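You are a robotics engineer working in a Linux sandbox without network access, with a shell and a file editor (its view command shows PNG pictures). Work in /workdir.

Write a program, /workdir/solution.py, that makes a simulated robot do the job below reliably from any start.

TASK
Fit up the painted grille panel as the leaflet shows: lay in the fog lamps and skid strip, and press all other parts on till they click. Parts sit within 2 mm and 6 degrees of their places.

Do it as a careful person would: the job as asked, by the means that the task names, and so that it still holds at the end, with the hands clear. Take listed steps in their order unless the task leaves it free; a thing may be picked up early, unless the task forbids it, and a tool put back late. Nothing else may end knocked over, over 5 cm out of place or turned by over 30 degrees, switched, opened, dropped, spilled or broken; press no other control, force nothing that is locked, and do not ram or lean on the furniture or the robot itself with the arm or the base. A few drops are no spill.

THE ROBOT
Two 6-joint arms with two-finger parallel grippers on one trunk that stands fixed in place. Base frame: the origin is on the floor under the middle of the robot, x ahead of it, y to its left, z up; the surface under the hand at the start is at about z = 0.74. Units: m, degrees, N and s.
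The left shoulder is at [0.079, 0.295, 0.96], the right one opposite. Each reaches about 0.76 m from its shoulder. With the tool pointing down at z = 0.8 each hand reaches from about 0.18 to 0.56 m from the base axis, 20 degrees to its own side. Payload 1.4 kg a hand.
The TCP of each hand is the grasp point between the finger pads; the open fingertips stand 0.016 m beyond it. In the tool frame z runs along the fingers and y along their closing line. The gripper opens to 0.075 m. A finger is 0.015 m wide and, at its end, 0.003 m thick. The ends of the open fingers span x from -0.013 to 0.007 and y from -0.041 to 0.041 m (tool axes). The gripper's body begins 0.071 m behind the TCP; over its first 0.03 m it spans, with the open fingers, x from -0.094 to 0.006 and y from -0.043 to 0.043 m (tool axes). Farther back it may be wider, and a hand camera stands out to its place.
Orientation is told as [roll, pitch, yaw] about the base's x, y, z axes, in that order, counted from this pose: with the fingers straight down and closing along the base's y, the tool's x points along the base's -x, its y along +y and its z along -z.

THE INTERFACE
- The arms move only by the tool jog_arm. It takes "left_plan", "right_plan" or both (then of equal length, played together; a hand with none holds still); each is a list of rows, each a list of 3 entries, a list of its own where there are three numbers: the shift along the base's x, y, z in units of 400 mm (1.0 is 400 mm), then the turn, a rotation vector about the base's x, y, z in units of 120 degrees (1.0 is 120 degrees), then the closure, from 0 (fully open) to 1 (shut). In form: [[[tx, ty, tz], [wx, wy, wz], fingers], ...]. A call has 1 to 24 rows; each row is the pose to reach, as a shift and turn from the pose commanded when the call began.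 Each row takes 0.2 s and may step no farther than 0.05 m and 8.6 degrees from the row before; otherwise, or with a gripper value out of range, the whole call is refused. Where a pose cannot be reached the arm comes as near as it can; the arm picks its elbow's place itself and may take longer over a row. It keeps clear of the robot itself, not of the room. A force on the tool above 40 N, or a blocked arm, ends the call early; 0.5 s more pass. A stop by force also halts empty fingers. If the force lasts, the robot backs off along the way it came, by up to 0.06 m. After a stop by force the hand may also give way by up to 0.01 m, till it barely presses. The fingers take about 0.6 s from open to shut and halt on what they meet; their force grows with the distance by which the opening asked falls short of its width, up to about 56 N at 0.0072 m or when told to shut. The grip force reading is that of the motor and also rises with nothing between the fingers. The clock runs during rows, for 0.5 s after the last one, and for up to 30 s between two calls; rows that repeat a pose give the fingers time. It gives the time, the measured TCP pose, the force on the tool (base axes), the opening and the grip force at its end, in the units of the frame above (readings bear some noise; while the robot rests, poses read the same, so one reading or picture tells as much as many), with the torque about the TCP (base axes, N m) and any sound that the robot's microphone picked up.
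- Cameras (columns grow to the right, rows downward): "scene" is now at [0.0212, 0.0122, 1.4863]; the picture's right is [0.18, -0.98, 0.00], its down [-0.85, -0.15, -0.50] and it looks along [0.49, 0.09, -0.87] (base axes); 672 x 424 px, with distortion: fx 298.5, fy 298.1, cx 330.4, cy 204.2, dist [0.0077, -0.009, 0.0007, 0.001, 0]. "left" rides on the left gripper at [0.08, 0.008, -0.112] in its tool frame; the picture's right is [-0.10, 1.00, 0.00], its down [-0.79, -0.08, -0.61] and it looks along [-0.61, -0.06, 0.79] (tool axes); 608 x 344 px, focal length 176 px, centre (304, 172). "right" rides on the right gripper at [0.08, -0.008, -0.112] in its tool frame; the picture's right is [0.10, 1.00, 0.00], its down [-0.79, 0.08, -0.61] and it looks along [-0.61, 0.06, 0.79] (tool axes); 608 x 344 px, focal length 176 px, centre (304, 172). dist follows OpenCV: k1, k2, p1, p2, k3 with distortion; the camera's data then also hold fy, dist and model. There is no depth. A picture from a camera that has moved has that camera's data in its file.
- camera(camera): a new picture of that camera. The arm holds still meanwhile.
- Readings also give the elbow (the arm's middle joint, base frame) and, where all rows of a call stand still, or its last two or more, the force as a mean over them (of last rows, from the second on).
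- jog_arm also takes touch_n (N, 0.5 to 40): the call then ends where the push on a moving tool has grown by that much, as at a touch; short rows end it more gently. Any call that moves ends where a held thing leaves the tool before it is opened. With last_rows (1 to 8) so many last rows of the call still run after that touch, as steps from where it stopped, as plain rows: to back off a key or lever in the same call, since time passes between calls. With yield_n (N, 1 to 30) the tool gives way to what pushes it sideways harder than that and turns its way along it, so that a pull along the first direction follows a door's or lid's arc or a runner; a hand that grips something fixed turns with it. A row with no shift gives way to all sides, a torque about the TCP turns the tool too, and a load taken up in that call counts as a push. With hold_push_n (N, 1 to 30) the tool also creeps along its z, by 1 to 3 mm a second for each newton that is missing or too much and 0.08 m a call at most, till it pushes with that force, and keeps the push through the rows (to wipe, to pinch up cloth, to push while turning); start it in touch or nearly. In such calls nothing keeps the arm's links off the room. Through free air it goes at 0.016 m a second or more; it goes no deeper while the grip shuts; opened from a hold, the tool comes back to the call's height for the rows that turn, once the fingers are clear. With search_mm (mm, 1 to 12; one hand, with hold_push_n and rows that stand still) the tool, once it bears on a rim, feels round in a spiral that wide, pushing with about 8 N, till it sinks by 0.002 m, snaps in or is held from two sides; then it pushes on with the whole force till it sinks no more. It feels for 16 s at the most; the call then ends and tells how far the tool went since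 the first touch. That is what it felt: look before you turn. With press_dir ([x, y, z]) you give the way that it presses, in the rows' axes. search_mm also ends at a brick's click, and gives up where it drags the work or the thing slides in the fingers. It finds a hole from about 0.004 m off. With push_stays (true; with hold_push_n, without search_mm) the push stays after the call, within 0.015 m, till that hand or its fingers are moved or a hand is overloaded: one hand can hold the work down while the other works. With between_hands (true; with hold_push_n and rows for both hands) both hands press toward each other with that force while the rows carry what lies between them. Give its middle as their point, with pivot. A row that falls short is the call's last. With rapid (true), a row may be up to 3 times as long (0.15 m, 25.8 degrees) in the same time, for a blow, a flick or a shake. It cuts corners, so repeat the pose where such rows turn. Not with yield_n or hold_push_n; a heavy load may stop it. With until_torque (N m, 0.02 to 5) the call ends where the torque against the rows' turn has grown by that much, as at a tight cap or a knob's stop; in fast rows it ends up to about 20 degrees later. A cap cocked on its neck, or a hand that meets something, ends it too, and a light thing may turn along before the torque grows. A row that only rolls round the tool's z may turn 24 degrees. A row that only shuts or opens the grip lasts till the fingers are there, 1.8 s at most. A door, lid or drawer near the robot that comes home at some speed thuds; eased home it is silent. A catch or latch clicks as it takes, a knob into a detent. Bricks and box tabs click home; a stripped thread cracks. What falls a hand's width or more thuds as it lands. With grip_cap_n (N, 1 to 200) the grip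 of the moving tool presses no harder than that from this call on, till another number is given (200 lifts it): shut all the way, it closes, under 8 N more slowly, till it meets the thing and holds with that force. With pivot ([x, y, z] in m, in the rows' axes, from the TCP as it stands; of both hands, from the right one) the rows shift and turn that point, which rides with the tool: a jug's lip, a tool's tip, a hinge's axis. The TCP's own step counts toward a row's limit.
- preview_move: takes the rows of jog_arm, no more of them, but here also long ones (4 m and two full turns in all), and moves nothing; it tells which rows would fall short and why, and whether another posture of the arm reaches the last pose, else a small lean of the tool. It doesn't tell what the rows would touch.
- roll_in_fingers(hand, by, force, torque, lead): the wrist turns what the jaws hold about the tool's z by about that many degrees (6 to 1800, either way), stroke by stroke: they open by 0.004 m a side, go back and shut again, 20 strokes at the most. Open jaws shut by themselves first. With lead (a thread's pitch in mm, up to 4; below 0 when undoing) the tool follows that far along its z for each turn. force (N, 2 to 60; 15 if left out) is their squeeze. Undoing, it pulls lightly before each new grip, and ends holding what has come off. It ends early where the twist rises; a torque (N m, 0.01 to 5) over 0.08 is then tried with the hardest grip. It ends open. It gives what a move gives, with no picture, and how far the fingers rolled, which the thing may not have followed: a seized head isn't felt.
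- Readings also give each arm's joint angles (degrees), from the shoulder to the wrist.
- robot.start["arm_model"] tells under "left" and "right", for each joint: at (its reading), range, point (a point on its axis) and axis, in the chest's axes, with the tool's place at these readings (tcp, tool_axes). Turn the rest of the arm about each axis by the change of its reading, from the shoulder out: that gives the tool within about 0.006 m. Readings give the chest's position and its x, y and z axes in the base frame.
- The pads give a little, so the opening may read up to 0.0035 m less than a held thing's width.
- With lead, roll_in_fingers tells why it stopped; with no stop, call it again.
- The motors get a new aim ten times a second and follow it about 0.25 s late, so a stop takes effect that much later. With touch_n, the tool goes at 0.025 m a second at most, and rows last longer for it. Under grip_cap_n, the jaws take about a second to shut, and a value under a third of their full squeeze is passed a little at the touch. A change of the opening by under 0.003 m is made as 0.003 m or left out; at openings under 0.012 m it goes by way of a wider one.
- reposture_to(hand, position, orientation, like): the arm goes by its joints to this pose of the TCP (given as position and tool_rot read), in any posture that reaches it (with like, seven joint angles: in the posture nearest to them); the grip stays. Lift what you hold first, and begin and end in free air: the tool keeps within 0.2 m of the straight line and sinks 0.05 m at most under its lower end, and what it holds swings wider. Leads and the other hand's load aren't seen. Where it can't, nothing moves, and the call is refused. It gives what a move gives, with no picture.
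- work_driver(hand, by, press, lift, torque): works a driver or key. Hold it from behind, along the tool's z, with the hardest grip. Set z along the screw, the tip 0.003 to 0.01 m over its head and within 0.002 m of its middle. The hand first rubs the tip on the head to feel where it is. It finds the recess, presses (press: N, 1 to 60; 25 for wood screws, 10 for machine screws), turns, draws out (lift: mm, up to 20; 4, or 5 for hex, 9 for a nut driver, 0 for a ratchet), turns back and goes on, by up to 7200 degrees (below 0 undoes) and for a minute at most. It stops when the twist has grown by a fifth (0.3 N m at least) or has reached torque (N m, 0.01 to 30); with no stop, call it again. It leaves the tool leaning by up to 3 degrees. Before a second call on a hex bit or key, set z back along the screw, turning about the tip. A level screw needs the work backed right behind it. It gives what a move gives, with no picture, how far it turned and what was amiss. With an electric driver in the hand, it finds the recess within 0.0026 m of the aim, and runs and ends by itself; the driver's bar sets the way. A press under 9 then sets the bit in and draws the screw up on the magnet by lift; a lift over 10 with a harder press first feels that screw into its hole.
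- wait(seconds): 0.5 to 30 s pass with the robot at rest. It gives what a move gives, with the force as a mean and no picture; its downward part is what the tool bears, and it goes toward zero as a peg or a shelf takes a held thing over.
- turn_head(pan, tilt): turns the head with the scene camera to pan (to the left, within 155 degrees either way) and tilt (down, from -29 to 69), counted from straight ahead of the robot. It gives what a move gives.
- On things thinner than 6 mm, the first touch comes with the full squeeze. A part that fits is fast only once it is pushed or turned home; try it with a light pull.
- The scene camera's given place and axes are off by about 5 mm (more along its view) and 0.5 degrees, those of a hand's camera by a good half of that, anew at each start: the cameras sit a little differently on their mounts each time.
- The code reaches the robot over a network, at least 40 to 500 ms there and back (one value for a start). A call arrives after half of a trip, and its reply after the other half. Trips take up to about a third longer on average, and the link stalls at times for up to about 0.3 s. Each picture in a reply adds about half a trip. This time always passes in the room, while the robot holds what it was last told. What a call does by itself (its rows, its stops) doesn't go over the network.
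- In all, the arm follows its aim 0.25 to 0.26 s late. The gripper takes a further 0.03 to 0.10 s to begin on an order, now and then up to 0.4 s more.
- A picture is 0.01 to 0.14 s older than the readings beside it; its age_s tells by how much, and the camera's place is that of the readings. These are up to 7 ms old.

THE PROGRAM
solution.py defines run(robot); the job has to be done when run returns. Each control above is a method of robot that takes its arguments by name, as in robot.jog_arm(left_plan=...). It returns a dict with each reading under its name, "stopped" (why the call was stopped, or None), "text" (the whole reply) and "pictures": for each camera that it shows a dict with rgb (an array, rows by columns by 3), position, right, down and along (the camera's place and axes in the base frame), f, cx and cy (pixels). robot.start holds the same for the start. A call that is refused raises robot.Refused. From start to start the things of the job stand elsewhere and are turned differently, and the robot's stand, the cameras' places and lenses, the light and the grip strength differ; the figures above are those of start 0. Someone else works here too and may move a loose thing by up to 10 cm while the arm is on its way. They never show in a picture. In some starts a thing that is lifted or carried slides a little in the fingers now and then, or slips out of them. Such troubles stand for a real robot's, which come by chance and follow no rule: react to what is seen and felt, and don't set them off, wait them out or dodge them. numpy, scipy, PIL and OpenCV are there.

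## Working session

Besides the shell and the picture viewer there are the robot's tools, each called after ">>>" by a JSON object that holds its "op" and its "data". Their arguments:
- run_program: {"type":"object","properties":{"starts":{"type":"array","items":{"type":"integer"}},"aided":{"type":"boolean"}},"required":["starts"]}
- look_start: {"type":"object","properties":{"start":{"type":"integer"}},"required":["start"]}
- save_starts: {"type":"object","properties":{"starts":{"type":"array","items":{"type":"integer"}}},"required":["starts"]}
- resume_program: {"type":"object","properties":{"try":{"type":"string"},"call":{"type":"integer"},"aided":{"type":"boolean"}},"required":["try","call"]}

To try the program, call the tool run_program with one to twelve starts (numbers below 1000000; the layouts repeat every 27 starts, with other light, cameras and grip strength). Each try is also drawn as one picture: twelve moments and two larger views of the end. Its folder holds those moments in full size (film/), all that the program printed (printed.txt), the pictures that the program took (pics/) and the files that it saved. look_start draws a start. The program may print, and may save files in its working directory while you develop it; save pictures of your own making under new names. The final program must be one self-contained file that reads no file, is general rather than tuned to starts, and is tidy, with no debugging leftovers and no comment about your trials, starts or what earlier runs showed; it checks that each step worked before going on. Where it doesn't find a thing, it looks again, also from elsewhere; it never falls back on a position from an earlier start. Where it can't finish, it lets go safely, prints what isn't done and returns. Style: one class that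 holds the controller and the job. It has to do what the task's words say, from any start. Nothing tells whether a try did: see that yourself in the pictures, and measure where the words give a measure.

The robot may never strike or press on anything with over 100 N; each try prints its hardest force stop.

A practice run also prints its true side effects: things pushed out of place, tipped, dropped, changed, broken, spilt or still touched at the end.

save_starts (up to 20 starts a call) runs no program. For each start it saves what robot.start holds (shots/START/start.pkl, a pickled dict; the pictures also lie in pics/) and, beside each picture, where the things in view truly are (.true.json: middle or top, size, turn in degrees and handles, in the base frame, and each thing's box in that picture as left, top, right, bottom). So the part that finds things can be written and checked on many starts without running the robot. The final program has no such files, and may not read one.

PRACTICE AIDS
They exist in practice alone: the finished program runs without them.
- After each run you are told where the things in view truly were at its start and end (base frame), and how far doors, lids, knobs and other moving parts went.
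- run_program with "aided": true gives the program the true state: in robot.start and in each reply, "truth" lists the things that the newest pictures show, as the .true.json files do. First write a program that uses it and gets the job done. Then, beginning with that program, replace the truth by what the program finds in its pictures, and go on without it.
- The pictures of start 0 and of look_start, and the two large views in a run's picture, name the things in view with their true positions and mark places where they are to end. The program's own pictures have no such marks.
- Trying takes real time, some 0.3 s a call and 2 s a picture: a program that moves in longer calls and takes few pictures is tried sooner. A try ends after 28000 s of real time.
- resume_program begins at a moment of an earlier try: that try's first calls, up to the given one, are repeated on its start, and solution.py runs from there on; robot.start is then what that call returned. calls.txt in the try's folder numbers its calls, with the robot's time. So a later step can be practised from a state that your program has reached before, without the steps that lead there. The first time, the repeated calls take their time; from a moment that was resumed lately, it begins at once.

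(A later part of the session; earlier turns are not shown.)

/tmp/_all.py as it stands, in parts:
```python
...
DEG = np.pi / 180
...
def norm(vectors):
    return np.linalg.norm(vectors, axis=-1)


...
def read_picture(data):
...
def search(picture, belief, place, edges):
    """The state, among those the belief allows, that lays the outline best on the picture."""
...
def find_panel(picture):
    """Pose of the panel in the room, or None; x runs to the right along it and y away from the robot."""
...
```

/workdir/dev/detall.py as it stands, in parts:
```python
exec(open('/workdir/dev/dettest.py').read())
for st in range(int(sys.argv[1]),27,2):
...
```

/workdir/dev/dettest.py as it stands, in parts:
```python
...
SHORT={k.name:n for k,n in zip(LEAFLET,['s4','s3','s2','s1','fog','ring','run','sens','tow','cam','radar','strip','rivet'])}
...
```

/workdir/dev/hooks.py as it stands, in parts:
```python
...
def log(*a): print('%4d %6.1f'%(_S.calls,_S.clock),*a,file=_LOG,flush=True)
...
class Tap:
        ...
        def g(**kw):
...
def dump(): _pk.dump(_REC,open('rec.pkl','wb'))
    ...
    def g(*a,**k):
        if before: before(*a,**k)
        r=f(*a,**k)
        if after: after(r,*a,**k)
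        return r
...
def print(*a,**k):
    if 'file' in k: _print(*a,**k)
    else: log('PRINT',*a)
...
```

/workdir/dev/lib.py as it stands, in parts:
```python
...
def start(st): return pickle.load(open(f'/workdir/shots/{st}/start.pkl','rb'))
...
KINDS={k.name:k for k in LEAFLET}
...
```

```bash
cd /workdir && cat src/c_vision.py dev/hooks.py dev/full.py dev/build.sh dev/lib.py
```

```text
# Pictures. A body is a shape with its pose.

SCENE_SIGMA = [4 * MM, 4 * MM, 8 * MM, 0.4 * DEG, 0.4 * DEG, 0.4 * DEG]


def read_picture(data):
    pose = shift(*data["position"])
    left, _, right = np.linalg.svd(np.array([data["right"], data["down"], data["along"]], float).T)
    pose[:3, :3] = left @ right
    return SimpleNamespace(rgb=np.asarray(data["rgb"], np.float32), pose=pose,
                           focal=np.array([data["f"], data.get("fy", data["f"])], float),
                           middle=np.array([data["cx"], data["cy"]]) - 0.5,
                           lens=np.array(data.get("dist", np.zeros(5)), float))


def project(picture, points):
    """Pixels of points in the camera's frame."""
    flat = points[..., :2] / np.maximum(points[..., 2:], MM)
    if picture.lens.any():
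        k1, k2, p1, p2, k3 = picture.lens
        square = np.minimum((flat**2).sum(-1, keepdims=True), 3)
        flat = flat * (1 + square * (k1 + square * (k2 + square * k3)) + 2 * flat @ [[p2], [p1]]) + square * [p2, p1]
    return flat * picture.focal + picture.middle


def in_frame(picture, pixels, margin=3):
    return ((pixels > margin) & (pixels < np.array(picture.rgb.shape[1::-1]) - 1 - margin)).all(-1)


def sample(image, pixels):
    """Values of an image at a two-dimensional array of pixels."""
    return cv2.remap(image, pixels.astype(np.float32), None, cv2.INTER_LINEAR, borderMode=cv2.BORDER_REPLICATE)


def unit(vectors):
    return vectors / (norm(vectors)[..., None] + 1e-12)


def moved(pose, bodies):
    return [(shape, pose @ own) for shape, own in bodies]


def cast(bodies, rays):
    """Distance and colour of what unit rays from the origin meet first."""
    distance, colour = np.full(len(rays), np.inf), np.full(len(rays), WOOD)
    for shape, pose in bodies:
        near = np.flatnonzero(norm(np.cross(rays, apply(pose, shape.centre))) < shape.radius)
        if len(near):
            normals = shape.planes[:, :3] @ pose[:3, :3].T
            slope = rays[near] @ normals.T + 1e-12
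            reach = (normals @ pose[:3, 3] - shape.planes[:, 3]) / slope
            enter = np.maximum.reduceat(np.where(slope < 0, reach, 0), shape.starts, 1)
            enter[enter >= np.minimum.reduceat(np.where(slope > 0, reach, np.inf), shape.starts, 1)] = np.inf
            nearer = enter.min(1) < distance[near]
            distance[near[nearer]] = enter.min(1)[nearer]
            colour[near[nearer]] = shape.colours[enter.argmin(1)[nearer]]
    return distance, colour


def outline(picture, bodies, others):
    """Points on the visible outlines of bodies in the camera's frame, with the colour step across each."""
    found = []
    for shape, pose in bodies:
        facing = (shape.faces * (inverse(pose)[:3, 3] - shape.points)[:, None]).sum(-1)
        rim = facing[:, 0] * facing[:, 1] < 0
        found.append(np.column_stack([apply(pose, shape.points[rim]), shape.steps[rim] @ pose[:3, :3].T,
                                      shape.faces[rim].sum(1) @ pose[:3, :3].T, shape.paint[rim]]))
    found = np.vstack(found)
    found = found[(found[:, 2] > 0.02) & in_frame(picture, project(picture, found[:, :3]))]
    points, steps, paint = found[:, :3], found[:, 3:6], found[:, 9].astype(int)
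    outward = unit(np.cross(points, steps))
    outward *= np.sign((outward * found[:, 6:9]).sum(1))[:, None]
    along = project(picture, points + steps / 2) - project(picture, points - steps / 2)
    across = unit(along[:, ::-1] * [1, -1])
    scale = ((project(picture, points + 1e-5 * outward) - project(picture, points)) * across).sum(1) / 1e-5
    rays = unit(points + np.array([-2, 0.02, 1.5])[:, None, None] * outward / (np.abs(scale)[:, None] + 1e-6))
    distance, colour = (a.reshape(3, -1) for a in cast(bodies + others, rays.reshape(-1, 3)))
    seen = (distance > norm(points) - [[0.02], [0.0005], [0.02]]).all(0) & (colour[1:] != paint).all(0)
    return SimpleNamespace(points=points[seen], across=(across * np.sign(scale)[:, None])[seen],
                           contrast=unit(PALETTE[colour[2]] - PALETTE[paint])[seen],
                           weight=np.minimum(norm(along) / 3, 1)[seen])


def search(picture, belief, place, edges):
    """The state, among those the belief allows, that lays the outline best on the picture."""
    root = root_of(belief)
    every = slice(None, None, 1 + len(edges.points) // 250)
    points, across, contrast, weight = edges.points[every], edges.across[every], edges.contrast[every], edges.weight[every]
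    pixels = project(picture, apply(place(np.vstack([belief.mean, belief.mean + 0.01 * root.T])), points))
    ways, sizes, _ = np.linalg.svd((pixels[1:] - pixels[0]).reshape(len(root), -1) / 0.01, full_matrices=False)
    spread = norm(sizes) / np.sqrt(len(points))
    basis = (root @ ways[:, :6]).T
    random = np.random.default_rng(0)
    trials = np.vstack([np.zeros(6), random.normal(size=(1500, 6)) * random.uniform(0.5, 1.6, (1500, 1))])
    best, scatter = trials[:1], 1.0
    while scatter * spread > 0.6:
        reach = np.clip(0.4 * scatter * spread, 1, 6)
        image = cv2.GaussianBlur(picture.rgb, (0, 0), 0.6 * reach)
        pixels = project(picture, apply(place(belief.mean + trials @ basis), points))
        step = ((sample(image, pixels + reach * across) - sample(image, pixels - reach * across)) * contrast).sum(-1)
        score = 60 * np.tanh(step / 50) @ weight / weight.sum() - 0.5 * (trials**2).sum(1)
        best = trials[np.argsort(-score)[:20]]
        scatter *= 0.7
        jitter = random.normal(size=(500, 6)) * np.minimum(0.4 * scatter * sizes[0] / (sizes[:6] + 1e-9), 0.5 * scatter**0.5)
        trials = np.vstack([best, np.repeat(best, 25, 0) + jitter])
    return belief.mean + best[0] @ basis


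def trace(picture, belief, place, bodies, others):
    """Fits the outline of bodies to a picture.

    place(states) gives the pose of the bodies' common frame in the camera's; others, in the camera's frame, may
    hide them. Returns the new belief, with the share and the length of the outline that was found.
    """
    def edges_at(state):
        pose = place(state)
        edges = outline(picture, moved(pose, bodies), others)
        edges.points = apply(inverse(pose), edges.points)
        return edges

    def misfit(states):
        return ((project(picture, apply(place(states), edges.points)) - targets) * edges.across).sum(-1)

    unseen = SimpleNamespace(mean=belief.mean, cov=belief.cov, surprise=0.0, share=0.0, length=0.0)
    edges = edges_at(belief.mean)
    if edges.weight.sum() < 4 or len(edges.points) < 6:
        return unseen
    state = search(picture, belief, place, edges)
    image = cv2.GaussianBlur(picture.rgb, (0, 0), 0.7)
    for reach in (3, 2, 1.5):
        edges = edges_at(state)
        if edges.weight.sum() < 4:
            return unseen
        pixels = project(picture, apply(place(state), edges.points))
        offsets = np.arange(-reach - 1, reach + 1.1, 0.5)
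        profile = (sample(image, pixels + offsets[:, None, None] * edges.across) * edges.contrast).sum(-1)
        slope = profile[2:] - profile[:-2]
        peaks = np.where((slope[1:-1] >= slope[2:]) & (slope[1:-1] > slope[:-2]), slope[1:-1], 0)
        index, column = (peaks / (1 + (offsets[2:-2, None] / reach) ** 2)).argmax(0), np.arange(len(pixels))
        before, peak, after = (slope[index + k, column] for k in range(3))
        fine = np.clip(0.25 * (after - before) / np.maximum(2 * peak - before - after, 1e-6), -0.25, 0.25)
        targets = pixels + (offsets[index + 2] + fine)[:, None] * edges.across
        weight = edges.weight * np.clip((peaks[index, column] - 4) / 8, 1e-6, 1)
        sigma = 0.3 * np.sqrt((1 + weight.sum() / 60) / weight)
        fit = adjust(belief, misfit, sigma, state, outlier=0.6 * reach, shared=0.2)
        state = fit.mean
    fit.length = weight @ (np.abs(misfit(state)) < 1)
    fit.share = fit.length / edges.weight.sum()
    return fit


def top_view(picture, image, xs, ys, z):
    """An image of the picture, laid out on a level grid with x along its rows."""
    grid = np.stack(np.broadcast_arrays(xs[:, None], ys[None], z), -1)
    return sample(image, project(picture, apply(inverse(picture.pose), grid)))


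def find_panel(picture):
    """Pose of the panel in the room, or None; x runs to the right along it and y away from the robot."""
    cell = 4 * MM
    xs, ys = np.arange(0.05, 0.95, cell), np.arange(-0.7, 0.7, cell)
    view = top_view(picture, picture.rgb, xs, ys, PANEL_Z)
    blueness = np.clip(4 * (view[..., 2] - view[..., 0]) / (view.mean(-1) + 20), -1, 1)
    patches = [(np.multiply(PANEL_OUTLINE, [1.08, 1.16]), -1), (PANEL_OUTLINE, 1)] + [(h, -0.5) for h in PANEL_HOLES]
    matches = []
    for yaw in np.arange(-120, -59, 1.5) * DEG:
        template = np.zeros((111, 151), np.float32)
        for patch, value in patches:
            cells = np.dot(patch, turn("z", yaw)[:2, :2].T) * MM / cell + [55, 75]
            cv2.fillPoly(template, [np.int32(16 * cells[:, ::-1])], value, shift=4)
        _, score, _, (column, row) = cv2.minMaxLoc(cv2.matchTemplate(blueness, template, cv2.TM_CCORR))
        matches.append((score, shift(xs[row + 55], ys[column + 75], PANEL_Z) @ turn("z", yaw)))
    rough = max(matches, key=lambda match: match[0])[1]
    belief = new_belief([*SCENE_SIGMA, 8 * MM, 8 * MM, 0, 0, 0, 2 * DEG])
    fit = trace(picture, belief, lambda s: inverse(picture.pose @ to_pose(s[..., :6])) @ rough @ to_pose(s[..., 6:]),
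                [(PANEL, shift())], [])
    picture.pose = picture.pose @ to_pose(fit.mean[:6])
    return rough @ to_pose(fit.mean[6:]) if fit.share > 0.6 else None


# ---- dev hooks ----
import pickle as _pk, time as _time, re as _re, traceback as _tb
np.set_printoptions(precision=1,suppress=True,linewidth=220)
_LOG=open('log.txt','w'); _REC=[]; _S=SimpleNamespace(n=0,clock=0,pic=None,fits=[],truth={},calls=0,t0=_time.time())
U=np.array([MM,MM,MM,DEG,DEG,DEG]); KINDS={k.name:k for k in LEAFLET}
def log(*a): print('%4d %6.1f'%(_S.calls,_S.clock),*a,file=_LOG,flush=True)
def rpy(T): return Rotation.from_matrix((T@FINGERS_DOWN)[:3,:3]).as_euler('xyz',degrees=True).round().astype(int)
def _things(r):
    t=r.get('truth') or []
    return t['things'] if isinstance(t,dict) else t
class Tap:
    def __init__(s,r): s.r=r; s.start=r.start; _S.truth=_things(r.start)
    def __getattr__(s,name):
        f=getattr(s.r,name)
        if name=='Refused': return f
        def g(**kw):
            if _time.time()-_S.t0>CAP: raise TimeoutError('cap')
            r=f(**kw); _S.calls+=1; _S.clock=r.get('clock',_S.clock); _S.last=r
            if name=='camera':
                _S.n+=1; _S.truth=_things(r); d=r['pictures'][kw['camera']]
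                cv2.imwrite('i%03d.jpg'%_S.n,np.asarray(d['rgb'])[...,::-1],[cv2.IMWRITE_JPEG_QUALITY,97,cv2.IMWRITE_JPEG_SAMPLING_FACTOR,cv2.IMWRITE_JPEG_SAMPLING_FACTOR_444])
                _REC.append(dict(what='pic',n=_S.n,cam=kw['camera'],data={k:v for k,v in d.items() if k!='rgb'},truth=_S.truth,call=_S.calls))
            else:
                extra=[l for l in r['text'].split('\n') if l.strip() and 'joints allow' not in l and not _re.match(r'(left_|right_|chest|head|clock|truth|stops so far)',l)]
                opts={k:v for k,v in kw.items() if 'plan' not in k and k!='press_dir'}; h='left' if 'left_plan' in kw else 'right'
                if extra or r.get('stopped'): log('   ',name,opts,'F',r.get(h+'_wrist_force'),'w',r.get(h+'_gripper_width'),r.get('stopped') or '',' | '.join(extra)[:400])
            return r
        return g
_trace=trace
def _name(shape):
    return next((k.name for k in LEAFLET+[BLOCK] if k.shape is shape),'panel' if shape is PANEL else 'palm' if shape is PALM else 'f1' if shape is FINGERS[1] else 'f-1' if shape is FINGERS[-1] else '?')
def trace(picture,belief,place,bodies,others):
    f=_trace(picture,belief,place,bodies,others)
    _REC.append(dict(what='fit',n=_S.n,name=_name(bodies[0][0]),T0=place(belief.mean),T=place(f.mean),bodies=[(_name(s),p) for s,p in bodies],others=[(_name(s),p) for s,p in others],share=f.share,length=f.length,surprise=f.surprise))
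    log('      #%d fit %s share %.2f len %d surprise %.1f'%(_S.n,_REC[-1]['name'],f.share,f.length,f.surprise))
    return f
def dump(): _pk.dump(_REC,open('rec.pkl','wb'))
def truth_parts(T):
    return [SimpleNamespace(kind=KINDS[t['name']],tilt=KINDS[t['name']].tilt,fitted=False,pose=lying(KINDS[t['name']],*t['centre'][:2],t['yaw']*DEG,KINDS[t['name']].tilt)) for t in T if t['name'] in KINDS]
def true_part(j,kind,c):
    L=[t for t in _S.truth if t['name']==kind.name]
    return min(L,key=lambda t:norm(t['centre']-c)) if L else None
def true_of(j,part,pose):
    c=apply(pose,part.kind.shape.centre); t=true_part(j,part.kind,c)
    if t is None or norm(t['centre']-c)>.15: return ''
    return 'true-ref %s yaw %d tilt %d'%((t['centre']-c)*1e3,t['yaw'],t['tilt'])
SHORT={k.name:n for k,n in zip(LEAFLET,['s4','s3','s2','s1','fog','ring','run','sens','tow','cam','radar','strip','rivet'])}
def brief(parts): return ' '.join('%s%s(%.2f,%.2f)q%.1f'%(SHORT[p.kind.name],'/%d'%round(p.tilt/DEG) if p.tilt!=p.kind.tilt else '',*middle(p)[:2],p.merit) for p in parts if not p.fitted)
def wrap(j,name,before=None,after=None):
    f=getattr(j,name)
    def g(*a,**k):
        if before: before(*a,**k)
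        r=f(*a,**k)
        if after: after(r,*a,**k)
        return r
    setattr(j,name,g)
_print=print
def print(*a,**k):
    if 'file' in k: _print(*a,**k)
    else: log('PRINT',*a)
def instrument(j):
    S=_S; S.plan=None
    def sv(r):
        cnt={SHORT[k.name]:sum(p.kind is k for p in j.parts)-len(k.seats) for k in LEAFLET}
        log('SURVEY #%d'%S.n,{k:v for k,v in cnt.items() if v},'block',len(j.blocks)); log('  parts',brief(j.parts))
        log('  truth',' '.join('%s(%.3f,%.3f,%.3f)t%d'%(SHORT.get(t['name']),*t['centre'],t['tilt']) for t in S.truth))
        _REC.append(dict(what='survey',n=S.n,panel=j.panel,parts=[(p.kind.name,p.pose,p.fitted,p.tilt) for p in j.parts]))
    wrap(j,'survey',after=sv)
    def nt(r,arm,pic,*a):
        log('  notice #%d'%S.n,brief(r)); _REC.append(dict(what='notice',n=S.n,pose=pic.pose,tool=j.tool(arm),gap=arm.gap,panel=j.panel,parts=[(p.kind.name,p.pose,p.fitted,p.tilt) for p in j.parts]))
    wrap(j,'notice',after=nt)
    def pl(p,*a):
        S.plan=p; log('PLAN',SHORT[p.part.kind.name],p.arm.name,'cost %.0f'%p.cost,'at',p.part.pose[:2,3]*1e3,rpy(p.part.pose@p.approach),'->',rpy(p.end@p.grip),'w%.0f'%(p.width/MM),'seat' if p.seat is not None else 'STOP %s'%(p.end[:2,3]*1e3))
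    wrap(j,'plan',after=pl)
    wrap(j,'inspect',after=lambda r,p:log(' inspected #%d'%S.n,r,true_of(j,p.part,p.part.pose)))
    wrap(j,'pick',after=lambda r,p:log(' picked #%d gap %.1f'%(S.n,p.arm.gap/MM),'grip',to_vector(shift(*-PAD)@p.arm.grip@p.grip@shift(*PAD))/U,true_of(j,p.part,p.arm.taken_from)))
    wrap(j,'check_grip',after=lambda r,arm,*a:log('  #%d at'%S.n,to_vector(inverse(S.plan.end)@j.part_pose(arm))/U,'grip',to_vector(shift(*-PAD)@j.in_hand(arm)@S.plan.grip@shift(*PAD))/U,'Fz %.0f'%arm.force[2],true_of(j,arm.held,S.plan.end)))
    wrap(j,'press',after=lambda r,arm,*a:log('  press',a,r))
    wrap(j,'push_home',before=lambda p:log(' push_home'),after=lambda r,p:log(' pushed',r))
    wrap(j,'insert',after=lambda r,p:log(' inserted',SHORT[p.part.kind.name],r))
    wrap(j,'look_round',before=lambda k:log('LOOKROUND',k.name))
    wrap(j,'fit_all',after=lambda r,k:(log('DONE' if not j.open_seats(k) else 'GAVEUP',k.name),dump()))
def run(robot):
    j=GrilleFitter(Tap(robot)); instrument(j)
    try: body(j)
    except TimeoutError: log('CAP')
    except Exception: log(_tb.format_exc()); _print(_tb.format_exc()[-500:])
    log('END real %.0f cpu %.0f'%(_time.time()-_S.t0,_time.process_time())); dump()
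CAP=1500
def body(j): j.run()
#!/bin/sh
# usage: build.sh [experiment.py]  (no argument: the final program)
cd /workdir; if [ -n "$1" ]; then cat src/[a-y]_*.py dev/hooks.py "$@" > solution.py; else cat src/[a-z]_*.py > solution.py; fi; python3 -m py_compile solution.py && wc -l solution.py
"""dev: load the src pieces into one namespace, with a tap on trace()"""
import glob,pickle,json,time,sys,os
_src=''.join(open(f).read() for f in sorted(glob.glob('/workdir/src/[a-y]_*.py')))
_src=_src.replace("    fit.share = fit.length /","    fit.dbg=(edges,targets,weight,misfit(state),project(picture, apply(place(state), edges.points)))\n    fit.share = fit.length /")
open('/tmp/_all.py','w').write(_src)
exec(compile(_src,'/tmp/_all.py','exec'))
np.set_printoptions(precision=2,suppress=True,linewidth=200)
def save(n,im): cv2.imwrite('/workdir/v/'+n+'.png',np.clip(im,0,255).astype(np.uint8)[...,::-1] if im.ndim==3 else im)
def toolread(r,h):
    T=shift(*r[h+'_position']); T[:3,:3]=Rotation.from_euler('xyz',r[h+'_tool_rot'],degrees=True).as_matrix(); return T@FINGERS_DOWN
def oldlog(st):
    D=f'/workdir/runs/006_start{st}'; L=pickle.load(open(D+'/log.pkl','rb'))
    for i,(t,r) in enumerate(L):
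        if t.startswith('cam'): yield t,(lambda r=r:read_picture(list(pickle.load(open(D+'/'+r['pictures'],'rb')).values())[0])),L[i-1][1]
def start(st): return pickle.load(open(f'/workdir/shots/{st}/start.pkl','rb'))
def truth(st): return json.load(open(f'/workdir/shots/{st}/pics/000_scene.true.json'))['things']
def draw(pic,fits,box=None,z=2,size=None):
    if box is None: box=(0,0,pic.rgb.shape[1],pic.rgb.shape[0])
    x0,y0,x1,y1=[int(v) for v in box]
    if size: z=size/(x1-x0)
    M=np.array([[z,0,(0.5-x0)*z-.5],[0,z,(0.5-y0)*z-.5]])
    im=cv2.warpAffine(pic.rgb,M,(int(round((x1-x0)*z)),int(round((y1-y0)*z))),flags=cv2.INTER_CUBIC).clip(0,255).astype(np.uint8)
    for f in fits:
        if not hasattr(f,'dbg'): continue
        e,t,w,r,px=f.dbg
        for p,ww,rr,w0 in zip(px,w,r,e.weight):
            q=M@[*p,1]; cv2.circle(im,(int(q[0]*16),int(q[1]*16)),12,(0,255,0) if abs(rr)<1 and ww>.3*w0 else (255,0,0),-1,cv2.LINE_AA,4)
    return im
def grid(ims,n):
    ims=list(ims)+[np.zeros_like(ims[0])]*(-len(ims)%n)
    return np.vstack([np.hstack(ims[i:i+n]) for i in range(0,len(ims),n)])
KINDS={k.name:k for k in LEAFLET}
def truth_parts(T):
    out=[]
    for t in T:
        k=KINDS.get(t['name'])
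        if k: out.append(SimpleNamespace(kind=k,tilt=k.tilt,pose=lying(k,*t['centre'][:2],t['yaw']*DEG,k.tilt),seat=None))
    return out
def rpy(T): return Rotation.from_matrix((T@FINGERS_DOWN)[:3,:3]).as_euler('xyz',degrees=True).round().astype(int)
SHAPES={k.name:k.shape for k in LEAFLET+[BLOCK]}; SHAPES.update({'panel':PANEL,'palm':PALM,'f1':FINGERS[1],'f-1':FINGERS[-1]})
class Rec:
    def __init__(s,name):
        s.d='/workdir/runs/'+name; s.R=pickle.load(open(s.d+'/rec.pkl','rb')); s.pics={r['n']:r for r in s.R if r['what']=='pic'}; s.fits=[r for r in s.R if r['what']=='fit']
    def pic(s,n): return read_picture(dict(s.pics[n]['data'],rgb=cv2.imread(s.d+'/i%03d.jpg'%n)[...,::-1]))
def bod(L): return [(SHAPES[n],p) for n,p in L if n in SHAPES]
def asfit(pic,f,key='T'):
    e=outline(pic,moved(f[key],bod(f['bodies'])),bod(f['others'])); px=project(pic,e.points)
    return SimpleNamespace(dbg=(e,px,e.weight,0*e.weight,px))
def label(im,t): im=np.ascontiguousarray(im); cv2.putText(im,str(t),(3,14),0,.45,(255,255,0),1,cv2.LINE_AA); return im
def crop(pic,f,fits,half=45,size=300,t=''):
    c=project(pic,apply(f['T'],bod(f['bodies'])[0][0].centre)); c=np.clip(c,30,[578,314]); return label(draw(pic,fits,(c[0]-half,c[1]-half,int(c[0]-half)+2*half,int(c[1]-half)+2*half),size=size),t)
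def plot(series,w=300,h=200,t='',lim=None):
    im=np.full((h,w,3),255,np.uint8); A=np.vstack([np.column_stack(s) for s in series]); lo,hi=(A.min(0),A.max(0)) if lim is None else np.array(lim,float)
    for s,c in zip(series,[(200,0,0),(0,0,220),(0,150,0),(200,120,0),(0,0,0),(150,0,150)]*9):
        P=((np.column_stack(s)-lo)/(hi-lo+1e-9)*[w-20,-(h-36)]+[10,h-16]).astype(np.int32); cv2.polylines(im,[P],False,c,1,cv2.LINE_AA)
        for p in P: cv2.circle(im,tuple(int(v) for v in p),2,c,-1)
    cv2.putText(im,'%s y %.2f..%.2f'%(t,lo[1],hi[1]),(3,12),0,.4,(0,0,0),1,cv2.LINE_AA); cv2.putText(im,'x %.2f..%.2f'%(lo[0],hi[0]),(3,h-3),0,.4,(0,0,0),1,cv2.LINE_AA); im[:,-1]=0; im[-1]=0; return im
def picjoints(R,n):
    h=R.pics[n]['cam']; st=int(R.d.split('start')[1])%27; r=start(st)
    mount=inverse(toolread(r,h))@read_picture(r['pictures'][h]).pose
    T=read_picture(dict(R.pics[n]['data'],rgb=np.zeros((2,2,3)))).pose@inverse(mount)
    return h,T,backward(inverse(SHOULDER[h])@T)
```

View /workdir/start0/pics/000_scene.png

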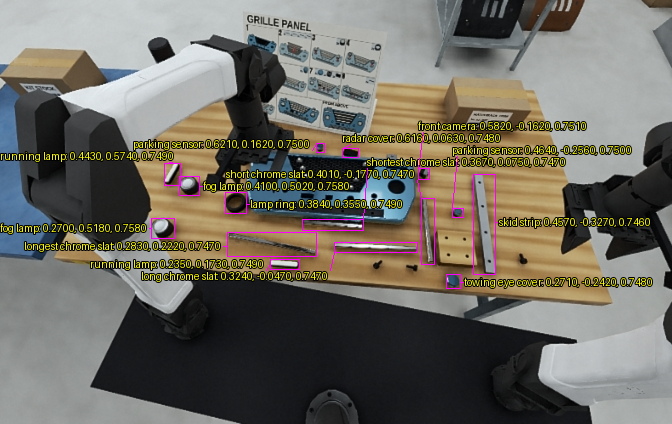

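```bash
cd /workdir && cat dev/plantest.py dev/dettest.py dev/rd.sh dev/rs.sh dev/pics.py; ls runs | tail -30; ls shots; df -h /workdir | tail -1
```

```text
exec(open('/workdir/dev/lib.py').read())
def arms():
    A=[SimpleNamespace(name=n,belief=new_belief(STATE_SIGMA),play=0.) for n in SHOULDER]
    for a in A: a.belief.mean[GIVE]=GIVE_MEAN
    return A
def world(st):
    p=read_picture(start(st)['pictures']['scene']); P=find_panel(p); parts=truth_parts(truth(st))
    return P,parts
def room_for(P,parts,q):
    r=make_room([(PANEL,P)]+[(x.kind.shape,x.pose) for x in parts if x is not q],np.full(MAP_SIZE,TABLE_Z,np.float32)); r.failures=[]; r.table=np.ones(MAP_SIZE,bool); return r
if __name__=='__main__':
  A=arms()
  for st in map(int,sys.argv[1:]):
    P,parts=world(st)
    for kind in LEAFLET:
        for k,q in enumerate(sorted([x for x in parts if x.kind is kind],key=lambda x:-x.pose[1,3])):
            t=time.time(); seat=P@kind.seats[k]; pl=plan_carry(A,room_for(P,parts,q),q,seat)
            if pl.cost>90 or not pl.flat: print(st,kind.name,q.pose[:2,3],'cost %.0f'%pl.cost,pl.arm.name,'flat' if pl.flat else 'SKEW','w%.0f'%(pl.width*1e3),rpy(q.pose@pl.approach),rpy(pl.end@pl.grip),'cl',pl.grip[:3,1],'seat' if pl.seat is not None else 'stop','%.1fs'%(time.time()-t),flush=True)
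            q.pose=seat
exec(open('/workdir/dev/lib.py').read())
SHORT={k.name:n for k,n in zip(LEAFLET,['s4','s3','s2','s1','fog','ring','run','sens','tow','cam','radar','strip','rivet'])}
def show(p,parts,bodies=(),z=2,tall=None):
    im=cv2.resize(p.rgb,None,fx=z,fy=z,interpolation=cv2.INTER_CUBIC).clip(0,255).astype(np.uint8); Ti=inverse(p.pose)
    px=lambda P:(project(p,apply(Ti,P))+.5)*z-.5
    if tall is not None:
        for c in cv2.findContours(np.uint8(tall),cv2.RETR_EXTERNAL,cv2.CHAIN_APPROX_SIMPLE)[0]: cv2.polylines(im,[np.int32(px(MAP_POINTS[c[:,0,1],c[:,0,0]]))],True,(255,0,0),1)
    for s,T in bodies: cv2.polylines(im,[cv2.convexHull(np.int32(px(apply(T,s.corners))))],True,(0,0,255),1)
    for q in parts:
        for s in q.kind.shape.solids[:3]: cv2.polylines(im,[cv2.convexHull(np.int32(px(apply(q.pose,s))*16))],True,(0,255,0),1,cv2.LINE_AA,4)
        c=px(apply(q.pose,q.kind.shape.centre)); cv2.putText(im,'%s %.2f'%(SHORT[q.kind.name],q.quality),(int(c[0])+8,int(c[1])-12),0,.42,(160,0,160),1,cv2.LINE_AA)
    return im
def compare(parts,T):
    out=[]; used=set()
    for t in T:
        k=KINDS.get(t['name'])
        if not k: continue
        d=[norm(apply(q.pose,q.kind.shape.centre)[:2]-t['centre'][:2]) for q in parts]+[9]
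        i=int(np.argmin(d))
        if d[i]>.03: out.append('miss '+SHORT[k.name]+('' if 'box' in t else '*')); continue
        q=parts[i]; used.add(i); dy=(q.yaw/DEG-t['yaw']+(180 if k.tilt else 90))%(360 if k.tilt else 180)-(180 if k.tilt else 90)
        if q.kind is not k: out.append('WRONG %s as %s q%.2f w%.2f'%(SHORT[k.name],SHORT[q.kind.name],q.quality,q.whole))
        elif k.length and abs(dy)>(12 if k.length<.1 else 2): out.append('yaw %s %d'%(SHORT[k.name],dy))
        elif q.quality<.5: out.append('low %s %.2f'%(SHORT[k.name],q.quality))
    return out+['extra %s %.2f'%(SHORT[q.kind.name],q.quality) for i,q in enumerate(parts) if i not in used]
SHORT['label']='label'
def armbodies(r):
    out=[]
    for h in ('left','right'):
        T=toolread(r,h); out+=[(FINGERS[s],T@shift(y=s*.0375)) for s in (1,-1)]
        e=np.array(r[h+'_elbow']); w=apply(T,[-.044,0,-.24]); cube=np.array([(x,y,z) for x in(-1,1) for y in(-1,1) for z in(-1,1)])
        out+=[(make_shape([],[(prism(oblong(225,150,5),-290,-30),BLACK),(prism(oblong(90,130,-15),-50,25),BLACK)]),T),(make_shape([],[(np.vstack([e*1e3+60*cube,w*1e3+55*cube]),BLACK),(np.vstack([e*1e3+60*cube,SHOULDER[h][:3,3]*1e3+55*cube]),BLACK)]),shift())]
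    return out
def shot(st):
    r=start(st); p=read_picture(r['pictures']['scene']); P=find_panel(p)
    if P is None: return None
    A=armbodies(r); v=lay_out(p,[(PANEL,P)]+A,1.4); b=find_block(v); parts,tall=find_things(v)
    def vis(c):
        c=apply(inverse(p.pose),np.array(c)); return np.isinf(cast(moved(inverse(p.pose),A),unit(c))[0]).all() and in_frame(p,project(p,c)).all()
    T=[t for t in truth(st) if vis(apply(truth_parts([t])[0].pose,1.1*KINDS[t['name']].shape.corners))]
    listed=[t['name'] for t in truth(st)]
    res=compare([q for q in parts if vis(apply(q.pose,q.kind.shape.corners*.7))],T)
    return p,parts,b,tall,res
def resurvey(R,e):
    p=R.pic(e['n']); fitted=[(KINDS[n].shape,T) for n,T,f,_ in e['parts'] if f]
    if e['what']=='survey':
        P=find_panel(p); p.pose=e['panel']@inverse(P)@p.pose; v=lay_out(p,[(PANEL,e['panel']),(PLATFORM,shift())]+fitted,1.4)
    else:
        p.pose=e['pose']; v=lay_out(p,[(PANEL,e['panel']),(PLATFORM,shift()),(PALM,e['tool'])]+[(FINGERS[s],e['tool']@shift(y=s*e['gap']/2)) for s in FINGERS]+fitted,.3)
    return p,v
def events(R,what): return [e for e in R.R if e['what']==what]
#!/bin/sh
# usage: rd.sh runfolder  -> filtered log
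grep -vE ' fit |  parts |  truth |  notice ' runs/$1/log.txt | sed -E 's/  +/ /g; s/jog_arm \{\} //; s/; the commanded pose.*//' | cut -c1-170
#!/bin/sh
# usage: rs.sh runfolder -> only troubles, with the plan they belong to
/workdir/dev/rd.sh $1 | sed -E 's/Trying again: //; s/stopped in row [0-9]+ \((left|right) hand\): //; s/the (left|right) arm was held up: //; s/\(the readings.*//' | awk '/PLAN/{p=$0; sub(/^ *[0-9]+ [0-9.]+ PLAN /,"",p)} /inspected|picked|inserted|push_home|LOOKROUND|SURVEY/{s=$3" "$4} /PLAN/{s="plan"} / at \[.*grip/{s="at "$3} /PRINT/{sub(/PRINT /,""); print $0" <"s"> "p; p=""} /GAVEUP|LOOKROUND|END|Error|pop|thud/{print}' | cut -c1-210
import sys,cv2,numpy as np,os
# usage: pics.py run:n[,n] ...
ims=[]; C=int(os.environ.get('C',2)); Z=float(os.environ.get('Z',1))
for a in sys.argv[1:]:
    r,ns=a.split(':')
    for n in map(int,ns.split(',')):
        im=cv2.imread('/workdir/runs/%s/i%03d.jpg'%(r,n))
        if os.environ.get('B'): x0,y0,x1,y1=map(int,os.environ['B'].split(',')); im=im[y0:y1,x0:x1]
        im=cv2.resize(im,None,fx=Z,fy=Z,interpolation=cv2.INTER_CUBIC if Z>1 else cv2.INTER_AREA); cv2.putText(im,'%s #%d'%(r[9:],n),(3,14),0,.5,(0,255,255),1,cv2.LINE_AA); ims.append(im)
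h,w=max(i.shape[0] for i in ims),max(i.shape[1] for i in ims)
ims=[cv2.copyMakeBorder(i,0,h-i.shape[0],0,w-i.shape[1],0) for i in ims]; ims+=[0*ims[0]]*(-len(ims)%C)
os.system('rm -f /workdir/v/a.png'); cv2.imwrite('/workdir/v/a.png',np.vstack([np.hstack(ims[i:i+C]) for i in range(0,len(ims),C)]))
006_start0
006_start1
006_start7
007_start12
008_start12
009_start13
009_start8
010_start13
010_start5
010_start8
011_start13
011_start8
012_start13
012_start8
013_start0
013_start7
014_start1
014_start10
014_start12
014_start13
014_start16
014_start18
014_start2
014_start22
014_start3
014_start5
014_start6
014_start9
015_start9
016_start9
0
1
10
11
12
13
14
15
16
17
18
19
2
20
21
22
23
24
25
26
3
4
5
6
7
8
9
/dev/vda        252G  3.8G   78G   5% /
```

```bash
cd /workdir && cat > dev/alltruth.py <<'E'
exec(open('/workdir/dev/dettest.py').read())
# merge every truth list known for a layout (first sighting of each thing on the table)
out={}
for st in range(27):
    L=[]
    def add(T,strict):
        for t in T:
            k=KINDS.get(t['name'])
            if not k or t['centre'][2]>.762 or abs(t['tilt']-k.tilt/DEG)>8: continue
            same=[x for x in L if x['name']==t['name']]
            if len(same)<len(k.seats) and all(norm(np.subtract(x['centre'],t['centre']))>.02 for x in same): L.append(t)
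    for f in glob.glob(f'/workdir/shots/{st}/pics/*.true.json'): add(json.load(open(f))['things'],0)
    for d in sorted(glob.glob('/workdir/runs/*_start*')):
        if int(d.split('start')[1])%27==st and os.path.exists(d+'/rec.pkl'):
            for r in pickle.load(open(d+'/rec.pkl','rb')):
                if r['what']=='pic': add(r['truth'],1)
    P=find_panel(read_picture(start(st)['pictures']['scene'])); out[st]=(P,L)
    far=['%s(%.3f,%.3f) r%.3f'%(SHORT[t['name']],*t['centre'][:2],r) for t in L for r in [np.hypot(t['centre'][0]-.06,abs(t['centre'][1])-.3)] if r>.645]
    near=['%s(%.3f,%.3f)'%(SHORT[t['name']],*t['centre'][:2]) for t in L if t['centre'][0]<.225]
    print(st,len(L),'P(%.2f,%.2f)'%tuple(P[:2,3]),' '.join(far),'| near' if near else '',' '.join(near))
pickle.dump(out,open('/workdir/dev/layouts.pkl','wb'))
E
OMP_NUM_THREADS=1 timeout 500 python3 dev/alltruth.py
```

```text
0 16 P(0.48,0.10)   
1 16 P(0.45,-0.13)  | near s3(0.212,-0.122)
2 16 P(0.47,0.00)   
3 16 P(0.54,0.01) fog(0.713,0.080) r0.689 fog(0.733,0.304) r0.673 sens(0.697,0.001) r0.704  
4 16 P(0.48,-0.02)   
5 16 P(0.54,-0.02) fog(0.695,0.439) r0.650 tow(0.737,-0.281) r0.677  
6 18 P(0.49,-0.05) sens(0.730,-0.283) r0.670  
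7 16 P(0.46,0.00)   
8 16 P(0.46,0.04)   
9 17 P(0.58,0.01) ring(0.766,0.366) r0.709 radar(0.760,-0.224) r0.704  
10 16 P(0.47,-0.04) ring(0.729,0.310) r0.669 | near s3(0.209,-0.386)
11 16 P(0.52,0.18) cam(0.695,0.001) r0.702  
12 17 P(0.41,0.08)  | near fog(0.209,0.452) s4(0.194,0.277) s3(0.180,0.020)
13 16 P(0.48,-0.00)   
14 16 P(0.49,0.01) cam(0.704,-0.202) r0.651  
15 16 P(0.45,-0.04)  | near s4(0.216,0.063)
16 17 P(0.44,-0.01) fog(0.714,0.333) r0.655 | near s2(0.210,-0.119)
17 16 P(0.49,0.06)   
18 16 P(0.42,0.09)  | near fog(0.205,0.388) s4(0.205,0.218) s2(0.181,0.012) cam(0.200,-0.141)
19 16 P(0.46,-0.09)   
20 16 P(0.51,0.00)   
21 16 P(0.46,0.06)   
22 16 P(0.58,-0.08) fog(0.735,0.225) r0.679 strip(0.673,-0.553) r0.663 ring(0.759,0.115) r0.723 ring(0.704,0.359) r0.647  
23 16 P(0.49,0.03) cam(0.712,-0.169) r0.665  
24 16 P(0.50,0.14) sens(0.744,-0.225) r0.688  
25 16 P(0.47,-0.14)  | near sens(0.210,-0.352)
26 16 P(0.51,-0.07)   
```

```bash
cd /workdir && grep -h "heard" runs/014_*/log.txt runs/013_*/log.txt | sed -E 's/.*(heard.*)/\1/' | cut -c1-80 | sort | uniq -c | sort -rn | head; python3 - <<'E'
import glob,re,numpy as np,collections
D=collections.defaultdict(list)
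for f in glob.glob('/workdir/runs/014_*/log.txt'):
    stage='x'
    for l in open(f):
        if 'PLAN' in l: stage='pick'
        if 'picked' in l: stage='ins'
        m=re.search(r'fit (.*) share ([\d.]+) len (\d+) surprise ([\d.]+)',l)
        if m and (stage=='pick' or m[1]=='panel'): D[m[1].split()[-1] if 'slat' in m[1] else m[1]].append((float(m[2]),int(m[3]),float(m[4])))
np.set_printoptions(precision=2,suppress=True)
for k,v in D.items():
    v=np.array(v); g=v[v[:,0]>(.6 if k=='panel' else .4)]
    print(k,len(v),len(g),'share',np.percentile(v[:,0],[5,15,50]),'len',np.percentile(g[:,1],[5,50]),'surp',np.percentile(g[:,2],[50,90,97,100]))
E
sed -n 1,60p dev/e8.py
```

```text
    109 heard: snap
      1 heard: snap | stopped in row 10 (right hand): the force on the tool passed its l
      1 heard: pop
panel 2454 1945 share [0.   0.35 0.95] len [ 50.2 240. ] surp [1.6 2.7 3.6 7.7]
slat 176 156 share [0.34 0.42 0.61] len [25.5 53.5] surp [1.4 2.7 3.2 3.8]
fog lamp 93 92 share [0.76 0.86 0.98] len [27.2 48. ] surp [1.5  3.48 4.1  4.8 ]
lamp ring 101 99 share [0.54 0.66 0.8 ] len [40. 78.] surp [2.7  4.62 5.3  7.1 ]
running lamp 105 105 share [0.68 0.82 0.93] len [61.2 88. ] surp [1.5  2.2  2.88 4.  ]
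parking sensor 90 76 share [0.23 0.39 0.73] len [15.75 23.  ] surp [2.   2.95 3.2  6.1 ]
towing eye cover 28 27 share [0.58 0.69 0.82] len [19.6 26. ] surp [1.5  2.04 2.89 3.2 ]
front camera 34 33 share [0.53 0.65 0.81] len [18. 29.] surp [1.1  2.   2.99 5.1 ]
radar cover 40 36 share [0.39 0.51 0.9 ] len [20.25 34.5 ] surp [1.75 2.95 4.14 4.8 ]
skid strip 16 16 share [0.89 0.95 0.99] len [104.5 122.5] surp [1.3  1.85 3.21 4.2 ]
push rivet 27 27 share [0.93 0.99 1.  ] len [11.6 21. ] surp [1.2  1.92 2.3  2.3 ]
CAP=700
def body(j):
    j.survey(); arm=j.arms[1]; j.calibrate(arm)
    P=apply(j.panel,[0.150,0.050,0]); b=np.arctan2(P[1]+.3,P[0]-.06)
    def raw(pose,n=3,**kw):
        step=to_vector(inverse(arm.command)@pose); c=int(max(5*norm(step[:3])/.06,norm(step[3:])/(8*DEG)))+1
        B=np.array(list(arm.command@to_pose(np.outer(np.arange(1,c+1)/c,step)))+[pose]*n)[:24]
        rows=[[(s[:3]/.4).tolist(),(s[3:]/DEG/120).tolist(),1.0] for s in difference(B,arm.command)]
        r=j.robot.jog_arm(right_plan=rows,**kw); j.note(r); arm.command=B[-1]
        if r['stopped']: arm.command,arm.moves=arm.reading,0
        return r
    for mode,lean,roll in (('A',36,0),('B',36,0),('C',36,0),('A',24,0),('A',20,100),('A',45,0)):
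        tool=shift(*P)@turn('z',b)@turn('y',-lean*DEG)@turn('z',roll*DEG)@FINGERS_DOWN@shift(z=-FINGER_LENGTH)
        try:
            arm.opening=0
            for dz in (.03,.05,.02): j.travel(arm,shift(z=dz)@tool)
            j.look(arm); j.settle(arm,shift(z=.009)@tool,2*MM); j.touch_down(arm,tool)
            q=arm.joints; T0=arm.reading; h=apply(forward(q+1e-5*np.eye(7,6)),PAD)[:,2]; pn=(h[6]-h[:6])/1e-5/STIFFNESS
            log('MODE',mode,lean,roll,'q',q/DEG,'per10N',10*pn/DEG); j.look(arm); W0=j.tool(arm)
            cmd=lambda f:SHOULDER['right']@forward(q+f*pn)
            def show(f,r): D=difference(cmd(f),T0); log('  f',f,'F',arm.force,'moved',difference(arm.reading,T0)/U,'off %.0fmm %.0fdeg'%(norm(D[:3])/MM,norm(D[3:])/DEG),bool(r['stopped']))
            for f in ((12,18,22,24,26,28,30,32,34) if mode=='A' else (18,)):
                r=raw(cmd(f)); show(f,r)
                if r['stopped']: break
            if mode=='B':
                for _ in range(2): r=raw(arm.command,22,hold_push_n=28,press_dir=[0,0,-1]); show(18,r); log(r['text'][:0])
            if mode=='C':
                r=raw(cmd(30),6,hold_push_n=28,press_dir=[0,0,-1]); show(30,r)
                r=raw(cmd(30),10,hold_push_n=30,press_dir=[0,0,-1]); show(30,r)
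            if not r['stopped']:
                keep=SimpleNamespace(mean=arm.belief.mean.copy(),cov=arm.belief.cov.copy()); loosen(arm.belief,LOCAL,6*LOCAL_SIGMA,1); j.look(arm); log('  truly moved',difference(j.tool(arm),W0)/U); arm.belief=keep
                r=raw(cmd(0)); show(0,r)
            j.rise(arm,.05)
        except RuntimeError as e: log('ERR',e)
```

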